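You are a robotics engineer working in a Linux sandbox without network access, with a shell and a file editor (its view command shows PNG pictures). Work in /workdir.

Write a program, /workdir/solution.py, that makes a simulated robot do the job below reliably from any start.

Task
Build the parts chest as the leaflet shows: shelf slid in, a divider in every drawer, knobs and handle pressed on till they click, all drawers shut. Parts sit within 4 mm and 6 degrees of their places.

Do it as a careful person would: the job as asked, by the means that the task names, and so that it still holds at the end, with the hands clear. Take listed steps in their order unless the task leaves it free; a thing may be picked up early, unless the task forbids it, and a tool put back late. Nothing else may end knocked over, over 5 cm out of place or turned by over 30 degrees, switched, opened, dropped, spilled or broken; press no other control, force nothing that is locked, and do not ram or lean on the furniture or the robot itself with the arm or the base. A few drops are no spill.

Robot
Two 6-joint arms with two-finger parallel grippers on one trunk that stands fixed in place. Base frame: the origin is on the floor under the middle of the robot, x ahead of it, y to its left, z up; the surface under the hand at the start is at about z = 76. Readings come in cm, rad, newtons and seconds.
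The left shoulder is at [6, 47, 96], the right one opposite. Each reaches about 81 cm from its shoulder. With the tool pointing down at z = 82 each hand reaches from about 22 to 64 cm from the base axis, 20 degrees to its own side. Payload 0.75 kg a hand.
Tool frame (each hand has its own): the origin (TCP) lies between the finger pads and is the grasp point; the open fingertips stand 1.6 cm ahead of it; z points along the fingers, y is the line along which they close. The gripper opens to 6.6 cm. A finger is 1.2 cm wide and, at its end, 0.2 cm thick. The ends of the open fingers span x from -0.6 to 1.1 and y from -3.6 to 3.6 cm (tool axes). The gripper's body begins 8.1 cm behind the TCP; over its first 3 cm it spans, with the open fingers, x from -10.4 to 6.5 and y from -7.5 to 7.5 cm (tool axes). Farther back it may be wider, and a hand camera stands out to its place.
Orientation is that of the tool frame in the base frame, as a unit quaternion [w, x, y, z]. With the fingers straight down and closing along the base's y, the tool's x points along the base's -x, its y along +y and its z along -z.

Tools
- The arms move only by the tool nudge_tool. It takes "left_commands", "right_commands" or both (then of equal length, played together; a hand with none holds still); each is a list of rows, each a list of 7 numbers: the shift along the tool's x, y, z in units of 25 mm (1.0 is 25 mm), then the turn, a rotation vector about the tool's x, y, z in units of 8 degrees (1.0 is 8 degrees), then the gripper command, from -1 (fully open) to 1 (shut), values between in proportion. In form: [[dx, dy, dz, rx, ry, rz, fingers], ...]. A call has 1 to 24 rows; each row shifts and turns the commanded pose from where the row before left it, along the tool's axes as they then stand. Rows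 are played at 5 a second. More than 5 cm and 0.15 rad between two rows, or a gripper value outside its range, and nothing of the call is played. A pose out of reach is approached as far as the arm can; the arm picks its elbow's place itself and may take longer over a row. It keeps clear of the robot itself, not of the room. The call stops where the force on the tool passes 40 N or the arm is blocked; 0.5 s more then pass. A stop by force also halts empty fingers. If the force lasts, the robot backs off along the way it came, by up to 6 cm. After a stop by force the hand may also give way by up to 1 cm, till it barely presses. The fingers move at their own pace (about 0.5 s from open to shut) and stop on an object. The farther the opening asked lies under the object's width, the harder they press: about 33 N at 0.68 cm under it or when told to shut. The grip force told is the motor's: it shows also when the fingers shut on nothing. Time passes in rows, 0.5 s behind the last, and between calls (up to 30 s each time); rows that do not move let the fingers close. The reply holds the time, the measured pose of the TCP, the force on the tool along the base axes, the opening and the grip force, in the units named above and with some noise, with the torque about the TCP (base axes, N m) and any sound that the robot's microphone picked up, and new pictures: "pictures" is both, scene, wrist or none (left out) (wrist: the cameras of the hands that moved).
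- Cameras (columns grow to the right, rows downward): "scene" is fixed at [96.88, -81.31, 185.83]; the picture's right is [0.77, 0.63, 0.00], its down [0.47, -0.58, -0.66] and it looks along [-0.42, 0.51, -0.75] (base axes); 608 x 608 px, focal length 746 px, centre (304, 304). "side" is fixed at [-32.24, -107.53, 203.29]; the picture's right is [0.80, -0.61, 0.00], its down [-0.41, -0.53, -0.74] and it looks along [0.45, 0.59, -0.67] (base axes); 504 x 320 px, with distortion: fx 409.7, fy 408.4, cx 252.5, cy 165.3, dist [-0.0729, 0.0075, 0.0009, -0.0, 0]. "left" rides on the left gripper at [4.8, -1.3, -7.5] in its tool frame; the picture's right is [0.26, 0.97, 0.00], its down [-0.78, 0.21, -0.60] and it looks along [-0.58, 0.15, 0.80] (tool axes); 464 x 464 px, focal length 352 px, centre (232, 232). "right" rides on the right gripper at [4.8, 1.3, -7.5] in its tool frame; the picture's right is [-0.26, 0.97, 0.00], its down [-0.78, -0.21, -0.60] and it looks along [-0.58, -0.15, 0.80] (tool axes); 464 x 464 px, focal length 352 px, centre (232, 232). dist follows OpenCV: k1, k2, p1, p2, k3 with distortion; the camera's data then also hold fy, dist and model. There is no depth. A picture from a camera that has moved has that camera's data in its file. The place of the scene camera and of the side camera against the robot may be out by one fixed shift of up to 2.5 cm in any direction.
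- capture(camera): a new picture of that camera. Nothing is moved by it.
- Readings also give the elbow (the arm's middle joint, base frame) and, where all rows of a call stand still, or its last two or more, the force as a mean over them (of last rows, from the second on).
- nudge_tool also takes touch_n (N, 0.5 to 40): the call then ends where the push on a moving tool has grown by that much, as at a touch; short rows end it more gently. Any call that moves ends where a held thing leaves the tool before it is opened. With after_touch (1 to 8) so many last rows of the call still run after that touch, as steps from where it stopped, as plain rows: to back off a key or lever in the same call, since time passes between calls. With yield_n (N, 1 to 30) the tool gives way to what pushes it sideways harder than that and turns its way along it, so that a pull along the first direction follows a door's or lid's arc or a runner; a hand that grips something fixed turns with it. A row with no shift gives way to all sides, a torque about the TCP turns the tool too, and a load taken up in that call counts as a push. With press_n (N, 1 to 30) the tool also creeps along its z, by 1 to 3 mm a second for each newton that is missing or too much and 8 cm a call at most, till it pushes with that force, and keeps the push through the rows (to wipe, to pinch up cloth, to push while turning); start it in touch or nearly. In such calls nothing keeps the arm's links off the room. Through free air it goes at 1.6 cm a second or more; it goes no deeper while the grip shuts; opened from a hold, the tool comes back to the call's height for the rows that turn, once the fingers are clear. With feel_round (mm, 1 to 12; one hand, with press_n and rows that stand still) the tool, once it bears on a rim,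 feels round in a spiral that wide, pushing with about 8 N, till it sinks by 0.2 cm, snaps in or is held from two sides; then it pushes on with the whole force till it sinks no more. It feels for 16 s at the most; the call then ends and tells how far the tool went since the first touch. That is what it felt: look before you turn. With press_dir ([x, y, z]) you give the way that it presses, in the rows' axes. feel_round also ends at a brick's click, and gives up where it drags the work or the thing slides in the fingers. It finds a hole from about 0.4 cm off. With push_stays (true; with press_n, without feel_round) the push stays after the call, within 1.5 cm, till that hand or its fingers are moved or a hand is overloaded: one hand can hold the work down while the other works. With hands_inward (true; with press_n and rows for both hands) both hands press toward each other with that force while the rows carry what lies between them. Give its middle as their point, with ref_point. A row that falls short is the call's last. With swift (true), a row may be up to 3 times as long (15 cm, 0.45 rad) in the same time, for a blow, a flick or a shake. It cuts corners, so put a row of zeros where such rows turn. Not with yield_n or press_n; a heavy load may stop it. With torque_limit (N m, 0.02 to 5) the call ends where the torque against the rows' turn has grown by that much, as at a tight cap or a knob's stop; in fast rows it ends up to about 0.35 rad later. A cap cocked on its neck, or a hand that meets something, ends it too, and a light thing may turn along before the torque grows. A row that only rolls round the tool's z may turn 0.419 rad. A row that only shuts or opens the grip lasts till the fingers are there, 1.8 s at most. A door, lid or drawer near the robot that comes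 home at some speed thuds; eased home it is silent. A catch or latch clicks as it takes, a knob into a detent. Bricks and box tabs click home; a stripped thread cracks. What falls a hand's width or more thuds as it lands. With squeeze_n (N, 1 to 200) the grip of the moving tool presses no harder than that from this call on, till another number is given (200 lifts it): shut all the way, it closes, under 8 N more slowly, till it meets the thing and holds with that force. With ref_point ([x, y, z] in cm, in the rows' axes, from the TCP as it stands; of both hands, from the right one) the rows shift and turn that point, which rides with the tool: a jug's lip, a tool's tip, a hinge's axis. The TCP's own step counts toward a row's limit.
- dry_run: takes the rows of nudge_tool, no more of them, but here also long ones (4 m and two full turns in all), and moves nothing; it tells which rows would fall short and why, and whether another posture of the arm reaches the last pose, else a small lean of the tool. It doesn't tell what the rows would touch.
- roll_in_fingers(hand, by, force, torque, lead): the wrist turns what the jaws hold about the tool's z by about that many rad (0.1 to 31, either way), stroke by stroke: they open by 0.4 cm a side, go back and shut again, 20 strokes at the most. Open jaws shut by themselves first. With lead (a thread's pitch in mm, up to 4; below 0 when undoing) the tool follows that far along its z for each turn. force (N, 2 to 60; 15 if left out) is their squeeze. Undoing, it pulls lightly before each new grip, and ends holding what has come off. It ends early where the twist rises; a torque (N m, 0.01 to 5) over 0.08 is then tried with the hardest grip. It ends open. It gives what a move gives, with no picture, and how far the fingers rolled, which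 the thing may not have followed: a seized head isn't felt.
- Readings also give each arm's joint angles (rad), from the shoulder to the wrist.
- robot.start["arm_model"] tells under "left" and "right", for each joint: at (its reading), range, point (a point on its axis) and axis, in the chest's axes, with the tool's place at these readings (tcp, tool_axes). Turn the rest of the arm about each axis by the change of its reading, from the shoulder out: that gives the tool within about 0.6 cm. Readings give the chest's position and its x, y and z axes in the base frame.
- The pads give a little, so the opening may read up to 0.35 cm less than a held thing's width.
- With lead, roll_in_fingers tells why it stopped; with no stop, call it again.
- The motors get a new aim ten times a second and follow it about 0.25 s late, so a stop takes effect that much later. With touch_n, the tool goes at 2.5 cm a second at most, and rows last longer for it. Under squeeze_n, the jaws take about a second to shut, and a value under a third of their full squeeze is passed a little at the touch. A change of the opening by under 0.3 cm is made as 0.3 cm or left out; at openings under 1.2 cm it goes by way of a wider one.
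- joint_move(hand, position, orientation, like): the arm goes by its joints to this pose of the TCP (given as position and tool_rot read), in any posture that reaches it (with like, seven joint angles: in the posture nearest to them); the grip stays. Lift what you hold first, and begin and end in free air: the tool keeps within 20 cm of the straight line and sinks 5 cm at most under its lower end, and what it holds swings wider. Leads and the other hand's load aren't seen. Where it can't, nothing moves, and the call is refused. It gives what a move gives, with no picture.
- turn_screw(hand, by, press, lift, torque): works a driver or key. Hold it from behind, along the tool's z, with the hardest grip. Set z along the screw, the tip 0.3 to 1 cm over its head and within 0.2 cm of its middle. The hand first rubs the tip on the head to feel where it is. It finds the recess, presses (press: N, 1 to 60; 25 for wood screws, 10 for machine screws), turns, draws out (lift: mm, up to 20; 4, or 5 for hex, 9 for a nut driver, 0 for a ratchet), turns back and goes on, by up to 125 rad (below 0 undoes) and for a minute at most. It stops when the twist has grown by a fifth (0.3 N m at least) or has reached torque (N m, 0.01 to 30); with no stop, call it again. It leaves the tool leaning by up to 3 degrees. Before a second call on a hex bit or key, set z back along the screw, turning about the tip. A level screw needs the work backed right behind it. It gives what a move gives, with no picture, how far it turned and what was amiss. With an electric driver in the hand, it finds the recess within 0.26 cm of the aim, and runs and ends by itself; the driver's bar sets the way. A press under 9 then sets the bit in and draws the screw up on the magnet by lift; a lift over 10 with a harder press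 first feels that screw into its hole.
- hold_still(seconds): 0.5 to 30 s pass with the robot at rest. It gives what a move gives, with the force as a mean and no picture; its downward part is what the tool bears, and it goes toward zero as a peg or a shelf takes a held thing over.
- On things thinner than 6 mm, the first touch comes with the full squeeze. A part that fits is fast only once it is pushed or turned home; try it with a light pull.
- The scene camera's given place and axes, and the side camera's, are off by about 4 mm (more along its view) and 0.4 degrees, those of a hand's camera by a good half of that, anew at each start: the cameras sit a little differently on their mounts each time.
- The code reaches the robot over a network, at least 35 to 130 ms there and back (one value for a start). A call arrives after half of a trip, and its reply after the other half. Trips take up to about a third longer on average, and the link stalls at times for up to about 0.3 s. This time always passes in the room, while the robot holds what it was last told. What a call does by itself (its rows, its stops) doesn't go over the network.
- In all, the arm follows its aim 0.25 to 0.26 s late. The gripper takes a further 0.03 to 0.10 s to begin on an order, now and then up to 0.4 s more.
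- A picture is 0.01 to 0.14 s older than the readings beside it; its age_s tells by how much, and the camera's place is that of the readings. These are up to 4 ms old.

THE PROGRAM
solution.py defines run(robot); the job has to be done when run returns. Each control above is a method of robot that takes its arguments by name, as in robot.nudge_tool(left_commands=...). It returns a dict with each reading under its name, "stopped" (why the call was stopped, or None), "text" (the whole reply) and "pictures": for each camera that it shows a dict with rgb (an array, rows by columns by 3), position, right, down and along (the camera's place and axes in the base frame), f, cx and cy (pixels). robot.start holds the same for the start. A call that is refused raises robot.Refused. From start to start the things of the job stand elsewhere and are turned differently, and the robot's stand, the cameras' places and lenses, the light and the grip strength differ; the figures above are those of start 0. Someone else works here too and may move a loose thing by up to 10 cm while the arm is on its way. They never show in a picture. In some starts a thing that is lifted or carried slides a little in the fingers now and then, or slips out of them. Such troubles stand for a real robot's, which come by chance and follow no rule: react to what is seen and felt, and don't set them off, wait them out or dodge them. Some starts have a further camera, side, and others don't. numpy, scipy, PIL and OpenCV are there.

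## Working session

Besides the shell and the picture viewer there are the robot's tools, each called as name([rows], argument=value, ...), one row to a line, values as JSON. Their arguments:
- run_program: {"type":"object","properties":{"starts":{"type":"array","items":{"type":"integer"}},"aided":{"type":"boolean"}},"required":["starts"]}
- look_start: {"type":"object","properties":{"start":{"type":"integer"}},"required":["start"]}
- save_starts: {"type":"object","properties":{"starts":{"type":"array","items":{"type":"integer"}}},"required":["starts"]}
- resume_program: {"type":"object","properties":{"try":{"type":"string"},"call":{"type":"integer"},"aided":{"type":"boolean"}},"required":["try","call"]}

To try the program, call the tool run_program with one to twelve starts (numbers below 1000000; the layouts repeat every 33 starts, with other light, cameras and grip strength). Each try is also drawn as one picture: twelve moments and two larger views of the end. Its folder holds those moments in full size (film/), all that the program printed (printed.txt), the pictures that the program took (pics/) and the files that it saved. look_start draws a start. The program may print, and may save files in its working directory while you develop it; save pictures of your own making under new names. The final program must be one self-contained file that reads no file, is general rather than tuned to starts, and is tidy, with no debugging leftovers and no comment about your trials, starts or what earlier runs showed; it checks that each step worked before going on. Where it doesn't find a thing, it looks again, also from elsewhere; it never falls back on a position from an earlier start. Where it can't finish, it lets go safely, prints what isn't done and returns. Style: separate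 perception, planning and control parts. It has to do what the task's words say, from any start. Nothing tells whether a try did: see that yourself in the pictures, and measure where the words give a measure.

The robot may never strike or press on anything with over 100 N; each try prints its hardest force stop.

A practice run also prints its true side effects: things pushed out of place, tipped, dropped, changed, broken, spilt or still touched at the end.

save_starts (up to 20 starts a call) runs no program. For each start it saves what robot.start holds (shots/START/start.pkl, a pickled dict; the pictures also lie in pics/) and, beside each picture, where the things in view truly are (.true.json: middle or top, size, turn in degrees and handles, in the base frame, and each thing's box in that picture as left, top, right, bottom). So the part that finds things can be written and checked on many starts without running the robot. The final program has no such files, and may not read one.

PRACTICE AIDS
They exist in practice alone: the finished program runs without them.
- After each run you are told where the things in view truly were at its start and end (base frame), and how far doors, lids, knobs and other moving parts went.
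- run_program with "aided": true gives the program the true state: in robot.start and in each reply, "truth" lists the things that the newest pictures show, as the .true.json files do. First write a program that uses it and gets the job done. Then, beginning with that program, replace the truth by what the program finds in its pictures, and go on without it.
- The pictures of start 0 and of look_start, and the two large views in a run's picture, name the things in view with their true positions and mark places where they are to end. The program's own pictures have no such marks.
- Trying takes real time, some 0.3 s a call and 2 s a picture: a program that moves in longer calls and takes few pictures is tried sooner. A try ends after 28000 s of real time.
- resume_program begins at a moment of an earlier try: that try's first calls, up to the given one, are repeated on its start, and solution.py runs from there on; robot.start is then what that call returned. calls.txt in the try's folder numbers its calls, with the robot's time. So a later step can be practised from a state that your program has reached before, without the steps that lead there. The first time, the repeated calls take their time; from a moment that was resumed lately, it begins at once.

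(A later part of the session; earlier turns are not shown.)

```bash
cd /workdir/dev; ls -la . src; wc -l src/*.py
```

```text
.:
total 168
drwxr-xr-x 3 agent agent 4096 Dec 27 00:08 .
drwxr-xr-x 8 agent agent 4096 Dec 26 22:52 ..
-rw-r--r-- 1 agent agent 5097 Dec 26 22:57 ba.py
-rw-r--r-- 1 agent agent 3247 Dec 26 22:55 base0.py
-rw-r--r-- 1 agent agent  311 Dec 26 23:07 build.py
-rw-r--r-- 1 agent agent 1181 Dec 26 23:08 cal004.pkl
-rw-r--r-- 1 agent agent  389 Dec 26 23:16 cal31.pkl
-rw-r--r-- 1 agent agent  366 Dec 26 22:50 crop.py
-rw-r--r-- 1 agent agent 2371 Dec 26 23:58 devtail.py
-rw-r--r-- 1 agent agent 1992 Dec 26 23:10 e1.py
-rw-r--r-- 1 agent agent 2598 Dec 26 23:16 e2.py
-rw-r--r-- 1 agent agent   51 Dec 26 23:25 e3.py
-rw-r--r-- 1 agent agent 1292 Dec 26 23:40 e4.py
-rw-r--r-- 1 agent agent 1075 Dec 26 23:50 e5.py
-rw-r--r-- 1 agent agent  274 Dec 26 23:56 e6.py
-rw-r--r-- 1 agent agent 1600 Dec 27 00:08 e7.py
-rw-r--r-- 1 agent agent 1052 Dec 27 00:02 fake.py
-rw-r--r-- 1 agent agent  979 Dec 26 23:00 fit1.py
-rw-r--r-- 1 agent agent 2291 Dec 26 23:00 fit2.py
-rw-r--r-- 1 agent agent  866 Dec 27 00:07 fv.py
-rw-r--r-- 1 agent agent 1019 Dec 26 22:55 kin0.py
-rwxr-xr-x 1 agent agent  220 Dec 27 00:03 lg.sh
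-rw-r--r-- 1 agent agent 3976 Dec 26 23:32 lib.py
-rw-r--r-- 1 agent agent  635 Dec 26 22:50 mont.py
-rw-r--r-- 1 agent agent  832 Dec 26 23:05 plot.py
-rw-r--r-- 1 agent agent  575 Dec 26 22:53 show.py
-rw-r--r-- 1 agent agent 1938 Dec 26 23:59 sim.py
drwxr-xr-x 2 agent agent 4096 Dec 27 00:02 src
-rw-r--r-- 1 agent agent  484 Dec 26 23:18 sv.py
-rw-r--r-- 1 agent agent  592 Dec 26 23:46 t.py
-rw-r--r-- 1 agent agent  278 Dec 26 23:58 t1.py
-rw-r--r-- 1 agent agent  643 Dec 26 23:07 t_cal.py
-rw-r--r-- 1 agent agent 3098 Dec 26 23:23 t_cal2.py
-rw-r--r-- 1 agent agent 3831 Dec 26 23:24 t_cal3.py
-rw-r--r-- 1 agent agent  824 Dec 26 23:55 t_case.py
-rw-r--r-- 1 agent agent 1858 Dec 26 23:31 t_find.py
-rw-r--r-- 1 agent agent 1323 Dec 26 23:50 t_k.py
-rw-r--r-- 1 agent agent 1011 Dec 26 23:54 t_meet.py
-rw-r--r-- 1 agent agent 1563 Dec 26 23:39 t_plan.py

src:
total 124
drwxr-xr-x 2 agent agent  4096 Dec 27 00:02 .
drwxr-xr-x 3 agent agent  4096 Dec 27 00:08 ..
-rw-r--r-- 1 agent agent   264 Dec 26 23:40 00_head.py
-rw-r--r-- 1 agent agent  3624 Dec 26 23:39 10_geometry.py
-rw-r--r-- 1 agent agent  6953 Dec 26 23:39 20_kinematics.py
-rw-r--r-- 1 agent agent  7878 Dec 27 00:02 25_shapes.py
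-rw-r--r-- 1 agent agent  9899 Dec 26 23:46 30_views.py
-rw-r--r-- 1 agent agent  7861 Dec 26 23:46 40_edges.py
-rw-r--r-- 1 agent agent 11821 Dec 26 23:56 45_finding.py
-rw-r--r-- 1 agent agent  4424 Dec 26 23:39 50_world.py
-rw-r--r-- 1 agent agent  2878 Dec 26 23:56 52_grips.py
-rw-r--r-- 1 agent agent  7862 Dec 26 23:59 55_routes.py
-rw-r--r-- 1 agent agent  5863 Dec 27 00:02 57_fittings.py
-rw-r--r-- 1 agent agent  7271 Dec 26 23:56 60_control.py
-rw-r--r-- 1 agent agent  7902 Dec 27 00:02 70_skills.py
-rw-r--r-- 1 agent agent 13925 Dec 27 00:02 80_job.py
   14 src/00_head.py
  122 src/10_geometry.py
  124 src/20_kinematics.py
  163 src/25_shapes.py
  189 src/30_views.py
  150 src/40_edges.py
  229 src/45_finding.py
   98 src/50_world.py
   47 src/52_grips.py
  161 src/55_routes.py
  117 src/57_fittings.py
  167 src/60_control.py
  162 src/70_skills.py
  249 src/80_job.py
 1992 total
```

```bash
cd /workdir/dev; cat src/00_head.py src/10_geometry.py src/20_kinematics.py src/25_shapes.py
```

```text
"""Builds the parts chest: shelf, six dividers, six knobs, six drawers and the handle, in this order."""

import functools
import itertools
import math

import cv2
import numpy as np

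cv2.setNumThreads(1)


class Failure(Exception):
    """A step did not work."""
# ---------------------------------------------------------------------------
# Geometry: poses are 4 x 4 matrices, lengths are in cm, angles in rad
# ---------------------------------------------------------------------------

X, Y, Z = np.eye(3)
DEG = math.pi / 180
TABLE_Z = 76.0


def rotation(vector):
    return cv2.Rodrigues(np.asarray(vector, float))[0]


def rotation_vector(matrix):
    axis = 0.5 * np.array([matrix[2, 1] - matrix[1, 2], matrix[0, 2] - matrix[2, 0],
                           matrix[1, 0] - matrix[0, 1]])
    sine, cosine = np.linalg.norm(axis), 0.5 * (np.trace(matrix) - 1)
    if cosine < -0.99:
        return cv2.Rodrigues(np.ascontiguousarray(matrix))[0].ravel()
    return axis * (math.atan2(sine, cosine) / sine if sine > 1e-9 else 1.0)


def quaternion_matrix(q):
    w, x, y, z = np.asarray(q, float) / np.linalg.norm(q)
    return np.array([[1 - 2 * (y * y + z * z), 2 * (x * y - w * z), 2 * (x * z + w * y)],
                     [2 * (x * y + w * z), 1 - 2 * (x * x + z * z), 2 * (y * z - w * x)],
                     [2 * (x * z - w * y), 2 * (y * z + w * x), 1 - 2 * (x * x + y * y)]])


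def rot_x(angle):
    c, s = math.cos(angle), math.sin(angle)
    return np.array([[1.0, 0, 0], [0, c, -s], [0, s, c]])


def rot_y(angle):
    c, s = math.cos(angle), math.sin(angle)
    return np.array([[c, 0, s], [0, 1.0, 0], [-s, 0, c]])


def rot_z(angle):
    c, s = math.cos(angle), math.sin(angle)
    return np.array([[c, -s, 0], [s, c, 0], [0, 0, 1.0]])


def pose(position=(0, 0, 0), axes=None):
    result = np.eye(4)
    result[:3, 3] = position
    if axes is not None:
        result[:3, :3] = axes
    return result


def flat_pose(x, y, yaw, z=TABLE_Z):
    return pose((x, y, z), rot_z(yaw))


def inverse(frame):
    return pose(-frame[:3, :3].T @ frame[:3, 3], frame[:3, :3].T)


def apply(frame, points):
    return np.asarray(points, float) @ frame[:3, :3].T + frame[:3, 3]


def apply_each(frames, points):
    """The points as each of many frames places them."""
    return (frames[:, :3, :3] @ points.T + frames[:, :3, 3:]).transpose(0, 2, 1)


def shifted(frames, offset):
    result = np.array(frames)
    result[..., :3, 3] += offset
    return result


def turned(frame, angle=math.pi):
    return frame @ pose(axes=rot_z(angle))


def distance(first, second):
    return float(np.linalg.norm(first[:3, 3] - second[:3, 3]))


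def nudged(frame, twist):
    """The frame shifted and turned about its own origin, both along the outer axes."""
    return pose(frame[:3, 3] + twist[:3], rotation(twist[3:]) @ frame[:3, :3])


def difference(start, end):
    """The twist for which nudged(start, twist) is end."""
    return np.r_[end[:3, 3] - start[:3, 3], rotation_vector(end[:3, :3] @ start[:3, :3].T)]


def blend(start, end, share):
    return nudged(start, share * difference(start, end))


def yaw_of(frame):
    return math.atan2(frame[1, 0], frame[0, 0])


def wrap(angle):
    return (angle + math.pi) % (2 * math.pi) - math.pi


def ramp(values, start, end):
    return np.clip((values - start) / (end - start), 0, 1)


def unit(vector):
    return np.asarray(vector, float) / np.linalg.norm(vector)


def cross(a, b):
    return np.stack([a[..., 1] * b[..., 2] - a[..., 2] * b[..., 1],
                     a[..., 2] * b[..., 0] - a[..., 0] * b[..., 2],
                     a[..., 0] * b[..., 1] - a[..., 1] * b[..., 0]], -1)


def tool_axes(yaw=0.0, pitch=0.0, lean=0.0):
    """Fingers down, the camera looking toward yaw; pitch swings them that way, lean to its left."""
    return rot_z(yaw) @ rot_x(lean) @ rot_y(-pitch) @ np.diag([-1.0, 1.0, -1.0])
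# ---------------------------------------------------------------------------
# Kinematics
# ---------------------------------------------------------------------------

SIDES = ("left", "right")
UPPER_ARM = np.array([5.955, 0.0, 30.0])
FOREARM = 30.0
HAND_LENGTH = 19.98
JOINT_LOW = np.array([-3.0, -1.75, 0.36, -2.98, -1.78, -2.98])
JOINT_HIGH = np.array([3.0, 1.19, 3.0, 2.98, 2.14, 2.98])

# Sections of a finger from its tip back: z, least and most x, inner and outer y beyond half the opening
FINGER = np.array([(1.6, -0.1, 0.88, 0.0, 0.12), (-3.3, -1.85, 1.9, 0.5, 2.3), (-4.0, -2.15, 2.6, 0.55, 2.6),
                   (-4.7, -2.5, 2.9, 0.6, 2.8), (-5.7, -2.9, 2.8, 0.6, 2.8), (-7.7, -2.2, 2.2, 0.6, 2.8)])
FINGERTIP = np.array([0.4, 0.0, 1.58])
# Centres of the balls that cover the gripper's rail, cameras, motor and wrist
BALL_RADIUS = 1.5
BALLS = np.array([(x, y, -9.1) for x in (-2.4, 0.8) for y in np.linspace(-6.3, 6.3, 6)]
                 + [(x, side * y, z) for side in (1, -1) for x, y, z in (
                     (5.3, 1.5, -8.7), (3.2, 1.5, -9.5), (-5.5, 1.8, -10.9), (-8.0, 1.8, -10.9), (-10.6, 1.8, -10.9),
                     (-10.6, 1.8, -13.0), (-2.7, 1.8, -15.5), (0.7, 1.8, -12.5), (0.7, 1.8, -15.5),
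                     (-2.3, 2.3, -20.0), (2.3, 2.3, -20.0))])


@functools.lru_cache
def finger_points(opening):
    """Points along the fingers' outer edges."""
    depths = np.array([1.6, 0.7, -0.4, -1.7, -3.3, -4.7, -6.2])
    low, high, _, outer = (np.interp(-depths, -FINGER[:, 0], column) for column in FINGER.T[1:])
    return np.vstack([np.c_[x, side * (opening / 2 + outer), depths] for x in (low, high) for side in (1, -1)])


def finger_corners(section, opening, side):
    z, low, high, inner, outer = section
    return np.array([(x, side * (opening / 2 + y), z) for x in (low, high) for y in (inner, outer)])


class Arm:
    """One arm's chain, with the joint offsets and the camera mount that calibration finds."""

    def __init__(self, side, start):
        self.side = side
        self.sign = 1.0 if side == "left" else -1.0
        shoulder = np.array(start["arm_model"][side]["point"][1], float)
        self.shoulder = np.round(shoulder + start["chest position"], 1)
        self.joint_signs = np.array([-self.sign, 1, 1, -self.sign, 1, -self.sign])
        along = unit([-0.577, 0.1527 * self.sign, 0.8024])
        right = unit(np.cross(along, Z) * self.sign) * self.sign
        self.nominal_mount = pose((4.77, -1.26 * self.sign, -7.505),
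                                  np.c_[right, np.cross(along, right), along])
        self.set_calibration(np.zeros(12))
        self.bench_colour = np.ones(3)

    def set_calibration(self, values):
        self.calibration = np.array(values, float)
        self.offsets = self.calibration[:6]
        self.mount = nudged(self.nominal_mount, self.calibration[6:])

    def chain(self, q):
        """The tool's pose, the joints' axes and a point on each axis."""
        base = rot_z(q[0])
        elbow = self.shoulder + base @ rot_y(q[1]) @ UPPER_ARM
        forearm = base @ rot_y(q[1] + q[2])
        wrist = elbow + forearm[:, 2] * FOREARM
        rolled = forearm @ rot_z(q[3])
        hand = rolled @ rot_y(q[4])
        axes = np.array([Z, base[:, 1], base[:, 1], forearm[:, 2], rolled[:, 1], hand[:, 2]])
        points = np.array([self.shoulder, self.shoulder, elbow, wrist, wrist, wrist])
        return pose(wrist + hand[:, 2] * HAND_LENGTH, hand @ rot_z(q[5])), axes, points

    def forward(self, q):
        return self.chain(q)[0]

    def jacobian(self, q, point=None):
        tool, axes, points = self.chain(q)
        point = tool[:3, 3] if point is None else point
        return np.vstack([cross(axes, point - points).T, axes.T])

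    def solve(self, tools):
        """Joint angles, with the wrist bent downward, for any array of poses; NaN where out of reach."""
        wrist = tools[..., :3, 3] - HAND_LENGTH * tools[..., :3, 2] - self.shoulder
        radius, height = np.hypot(wrist[..., 0], wrist[..., 1]), wrist[..., 2]
        upper, crank = math.hypot(UPPER_ARM[0], UPPER_ARM[2]), math.atan2(UPPER_ARM[0], UPPER_ARM[2])
        cosine = (radius ** 2 + height ** 2 - upper ** 2 - FOREARM ** 2) / (2 * upper * FOREARM)
        bend = np.arccos(np.where(np.abs(cosine) <= 1, cosine, np.nan))
        swing = np.arctan2(wrist[..., 1], wrist[..., 0])
        slope = np.arctan2(radius, height) - np.arctan2(FOREARM * np.sin(bend), upper + FOREARM * cosine) + bend
        outward = np.cos(swing)[..., None] * tools[..., 0, :3] + np.sin(swing)[..., None] * tools[..., 1, :3]
        across = np.cos(swing)[..., None] * tools[..., 1, :3] - np.sin(swing)[..., None] * tools[..., 0, :3]
        along = np.sin(slope)[..., None] * outward + np.cos(slope)[..., None] * tools[..., 2, :3]
        below = np.cos(slope) * outward[..., 2] - np.sin(slope) * tools[..., 2, 2]
        return np.stack([swing, slope - bend - crank, bend + crank, np.arctan2(across[..., 2], below),
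                         np.arccos(np.clip(along[..., 2], -1, 1)), np.arctan2(along[..., 1], -along[..., 0])], -1)

    def room(self, q):
        """How far the joint that is nearest to a limit is from it."""
        motors = q - self.offsets
        return np.nan_to_num(np.minimum(motors - JOINT_LOW, JOINT_HIGH - motors).min(-1), nan=-1)

    def strain(self, tools):
        """How awkward poses are: 0 when easy, some units near the limits and infinite beyond them."""
        q = self.solve(tools)
        room = self.room(q)
        awkward = (3 * ramp(room, 0.45, 0.08) + 3 * ramp(q[..., 4], 0.6, 0.2) ** 2
                   + 2 * ramp(np.abs(q[..., 3]), 1.0, 2.0))
        return np.where((room > 0.08) & (q[..., 4] > 0.2) & (np.abs(q[..., 3]) < 2.0), awkward, np.inf)

    def within_reach(self, tool, radius=59.2):
        """The pose, drawn level toward the shoulder if it is too far from it."""
        wrist = tool[:3, 3] - HAND_LENGTH * tool[:3, 2] - self.shoulder
        excess = math.hypot(wrist[0], wrist[1]) - math.sqrt(max(radius ** 2 - wrist[2] ** 2, 0))
        return shifted(tool, -max(excess, 0) * unit(wrist * (1, 1, 0)))

    def motor_angles(self, reply):
        """The joint readings, sharpened with the finer readings of the tool and the elbow."""
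        q = np.array(reply[self.side + "_joint angles"], float)[[0, 1, 3, 4, 5, 6]] * self.joint_signs
        tool, axes, points = self.chain(q)
        told = pose(reply[self.side + "_position"], quaternion_matrix(reply[self.side + "_tool_rot"]))
        elbow = np.zeros((3, 6))
        elbow[:, :2] = cross(axes[:2], points[2] - points[:2]).T
        rows = np.vstack([self.jacobian(q), elbow, np.eye(6)])
        misses = np.r_[difference(tool, told), reply[self.side + "_elbow"] - points[2], np.zeros(6)]
        weights = 1 / np.repeat([0.01, 0.001, 0.02, 0.0006, 0.0006], 3)
        return q + np.linalg.lstsq(rows * weights[:, None], misses * weights, rcond=None)[0]
# ---------------------------------------------------------------------------
# The parts' shapes. A part's x runs from its front to its back, its z upward.
# ---------------------------------------------------------------------------


class Shape:
    """Solid boxes, and the edges that show in pictures, cut into short pieces.

    An edge is (start, end, radius); one with a radius is the axis of a rod whose outline shows.
    A lump is a cloud of points on a round body whose outline shows.
    """

    def __init__(self, name, boxes, edges, piece=1.0, opaque=True, lumps=()):
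        self.name, self.opaque, self.lumps = name, opaque, lumps
        bounds = np.sort(np.array(boxes, float).reshape(-1, 3, 2), axis=2)
        self.centres, self.halves = bounds.mean(2), np.diff(bounds, axis=2)[..., 0] / 2
        self.low, self.high = bounds[..., 0].min(0), bounds[..., 1].max(0)
        self.middle = (self.low + self.high) / 2
        pieces = []
        for start, end, radius in edges:
            start, end = np.array(start, float), np.array(end, float)
            count = max(1, round(np.linalg.norm(end - start) / piece))
            pieces += [np.r_[start + (end - start) * (index + 0.5) / count, (end - start) / count, side]
                       for index in range(count) for side in {radius, -radius}]
        pieces = np.reshape(pieces, (-1, 7))
        self.points, self.spans, self.radii = pieces[:, :3], pieces[:, 3:6], pieces[:, 6]

    def underside(self):
        """Points on the bottom and round the top of the box that holds the shape."""
        xs, ys = (np.linspace(low, high, int((high - low) / 1.6) + 2) for low, high in zip(self.low, self.high[:2]))
        return np.array([(x, y, self.low[2]) for x in xs for y in ys]
                        + [(x, y, self.high[2]) for x in xs[[0, -1]] for y in ys[[0, -1]]])


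def strokes(*points, radius=0.0):
    return [(start, end, radius) for start, end in zip(points, points[1:])]


def loop(*points):
    return strokes(*points, points[0])


def level_loop(x0, x1, half_width, z):
    return loop((x0, -half_width, z), (x1, -half_width, z), (x1, half_width, z), (x0, half_width, z))


def circle(centre, radius, u, v, count=10):
    reach = radius * (1 + 3.3 / count ** 2)
    return loop(*[centre + reach * (math.cos(angle) * u + math.sin(angle) * v)
                  for angle in np.arange(count) * 2 * math.pi / count])


def lathed(*profile):
    return np.array([(x, radius * math.cos(angle), radius * math.sin(angle))
                     for x, radius in profile for angle in np.arange(0, 360, 15) * DEG])


def both_sides(edges):
    flip = np.array([1, -1, 1])
    return edges + [(start * flip, end * flip, radius) for start, end, radius in edges]


def block_edges(half_depth, half_width, height):
    return (level_loop(-half_depth, half_depth, half_width, height)
            + level_loop(-half_depth, half_depth, half_width, 0)
            + both_sides([((x, half_width, 0), (x, half_width, height), 0.0)
                          for x in (-half_depth, half_depth)]))


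def paired(x0, x1, y0, y1, z0, z1):
    return [(x0, x1, y0, y1, z0, z1), (x0, x1, -y0, -y1, z0, z1)]


def block(name, half_depth, half_width, height):
    return Shape(name, [(-half_depth, half_depth, -half_width, half_width, 0, height)],
                 block_edges(half_depth, half_width, height))


CASE_FRONT, CASE_FLOOR, CASE_LEDGE, CASE_TOP, SOCKET_TOP = -4.45, 1.4, 5.45, 9.8, 10.7
BAY_PITCH, SOCKET_Y = 5.55, 4.0
CASE = Shape(
    "case",
    [(-4.45, 4.45, -8.5, 8.5, 0, CASE_FLOOR), (-4.45, 4.45, -8.5, 8.5, 9.6, CASE_TOP),
     (4.25, 4.45, -8.5, 8.5, 0, CASE_TOP), *paired(-4.45, 4.45, 8.3, 8.5, 0, CASE_TOP),
     *paired(-0.7, 0.7, 3.3, 4.7, CASE_TOP, SOCKET_TOP)],
    block_edges(4.45, 8.5, CASE_TOP) + strokes((-4.45, -8.3, CASE_FLOOR), (-4.45, 8.3, CASE_FLOOR))
    + both_sides(circle((0, SOCKET_Y, SOCKET_TOP), 0.7, X, Y, 8)
                 + circle((0, SOCKET_Y, SOCKET_TOP), 0.33, X, Y, 6)),
    piece=1.4)

SHELF_PLATE, RIB_Y, RIB_TOP = 0.12, 2.78, 1.5
SHELF = Shape(
    "shelf",
    [(-4.2, 4.2, -8.2, 8.2, 0, SHELF_PLATE), *paired(-4.2, 4.2, 2.72, 2.84, 0, RIB_TOP)],
    both_sides(strokes((-4.2, 0, SHELF_PLATE), (-4.2, 7.95, SHELF_PLATE), (-3.6, 8.2, SHELF_PLATE),
                       (3.6, 8.2, SHELF_PLATE), (4.2, 7.95, SHELF_PLATE), (4.2, 0, SHELF_PLATE))
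               + strokes((-4.2, 2.72, RIB_TOP), (4.2, 2.72, RIB_TOP))
               + strokes((-4.2, 2.84, SHELF_PLATE), (-4.2, 2.84, RIB_TOP), (4.2, 2.84, RIB_TOP),
                         (4.2, 2.84, SHELF_PLATE))),
    piece=1.3)

DRAWER_END, DRAWER_SIDE, DRAWER_TOP, DRAWER_WALL = 4.16, 2.52, 3.6, 0.12
GROOVE = np.array([0.3, 0.0, DRAWER_WALL])
HOLE = np.array([-DRAWER_END, 0.0, 1.8])
DRAWER = Shape(
    "drawer",
    [(-4.16, 4.16, -2.52, 2.52, 0, 0.12), (-4.16, -4.04, -2.6, 2.6, 0, 3.6), (4.04, 4.16, -2.52, 2.52, 0, 3.6),
     *paired(-4.16, 4.16, 2.4, 2.52, 0, 3.6)],
    block_edges(DRAWER_END, DRAWER_SIDE, DRAWER_TOP) + level_loop(-4.04, 4.04, 2.4, DRAWER_TOP)
    + circle(HOLE, 0.38, Y, Z, 8))

DIVIDER_TOP = 3.2
DIVIDER = Shape(
    "divider",
    [(-0.08, 0.08, -2.35, 2.35, 0, DIVIDER_TOP)],
    [edge for x in (-0.08, 0.08) for edge in loop((x, -2.35, 0), (x, 2.35, 0), (x, 2.35, 3.2), (x, -2.35, 3.2))],
    piece=0.8)

KNOB_RADIUS, KNOB_LENGTH, PIN_LENGTH = 0.8, 1.6, 0.8
KNOB = Shape(
    "knob", [(-KNOB_LENGTH, 0, -0.8, 0.8, -0.8, 0.8), (0, PIN_LENGTH, -0.3, 0.3, -0.3, 0.3)], [], opaque=False,
    lumps=[lathed((-1.6, 0.66), (-1.53, 0.76), (-1.4, 0.81), (-1.0, 0.82), (-0.55, 0.81), (0, 0.68)),
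           lathed((0, 0.31), (0.3, 0.31), (0.6, 0.31), (0.8, 0.18))])

WIRE_RADIUS, COLLAR_RADIUS, BAR_Z, HANDLE_PIN = 0.46, 0.61, 2.55, 0.7
HANDLE = Shape(
    "handle",
    [(-0.46, 0.46, -4.3, 4.3, 2.1, 3.0), *paired(-0.5, 0.5, 3.5, 4.5, 0, 2.6),
     *paired(-0.28, 0.28, 3.72, 4.28, -HANDLE_PIN, 0)],
    both_sides(strokes((0, 0, BAR_Z), (0, 2.8, BAR_Z), (0, 3.4, 2.39), (0, 3.84, 1.95), (0, 4, 1.35), (0, 4, 0.4),
                       radius=WIRE_RADIUS)
               + strokes((0, 4, 0.3), (0, 4, 0), radius=COLLAR_RADIUS)
               + strokes((0, 4, -0.05), (0, 4, -0.5), radius=0.28)),
    piece=0.7, opaque=False)
HANDLE_LYING = pose((BAR_Z, 0, 0.55), rot_y(-math.pi / 2))

CASE_MOUTH = Shape(
    "mouth", [(0, 0, 0, 0, 0, 0)],
    strokes((-4.45, -8.3, CASE_FLOOR), (-4.45, 8.3, CASE_FLOOR))
    + both_sides(strokes((-4.2, RIB_Y, CASE_FLOOR), (3.0, RIB_Y, CASE_FLOOR))
                 + strokes((-4.3, 8.3, CASE_FLOOR), (3.0, 8.3, CASE_FLOOR))), opaque=False)
DRAWER_HOLE = Shape("hole", [(0, 0, 0, 0, 0, 0)], circle(HOLE, 0.38, Y, Z, 8), opaque=False)

RACK = block("rack", 3.2, 10.1, 1.6)
LONG_STRIP = block("long strip", 2.0, 11.75, 1.2)
SHORT_STRIP = block("short strip", 2.0, 5.5, 1.2)
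REST = Shape("rest", [*paired(-4.0, 4.0, 4.3, 5.8, 0, 1.6), (-1.2, 1.2, -4.3, 4.3, 0, 0.8)],
             both_sides(loop((-4, 4.3, 1.6), (4, 4.3, 1.6), (4, 5.8, 1.6), (-4, 5.8, 1.6))))
LEAFLET_LEAN = 22 * DEG
LEAFLET = Shape("leaflet", [(0, 8, -21, 21, -1, 30.6)],
                loop((0, -21, 0.4), (0, 21, 0.4), (0, 21, 30.6), (0, -21, 30.6)), piece=2.5, opaque=False)


@functools.lru_cache
def hand_shape(opening):
    """A hand as it hides things from the other hand's camera."""
    depths = np.array([1.6, 0.6, -0.6, -2.0, -3.6, -7.7])
    low, high, inner, outer = (np.interp(-depths, -FINGER[:, 0], column) for column in FINGER.T[1:])
    fingers = [box for k in range(1, len(depths)) for box in paired(
        low[k] - 0.1, high[k] + 0.1, opening / 2 + inner[k - 1], opening / 2 + outer[k] + 0.1, depths[k], depths[k - 1])]
    return Shape("hand", fingers + [(-3.9, 2.3, -7.7, 7.7, -10.4, -7.6), (2, 6.7, -3, 3, -10, -7.2),
                                    (-12, -3, -3.2, 3.2, -14.3, -9.5), (-4.1, 3, -3.2, 3.2, -23, -10)], [])
```

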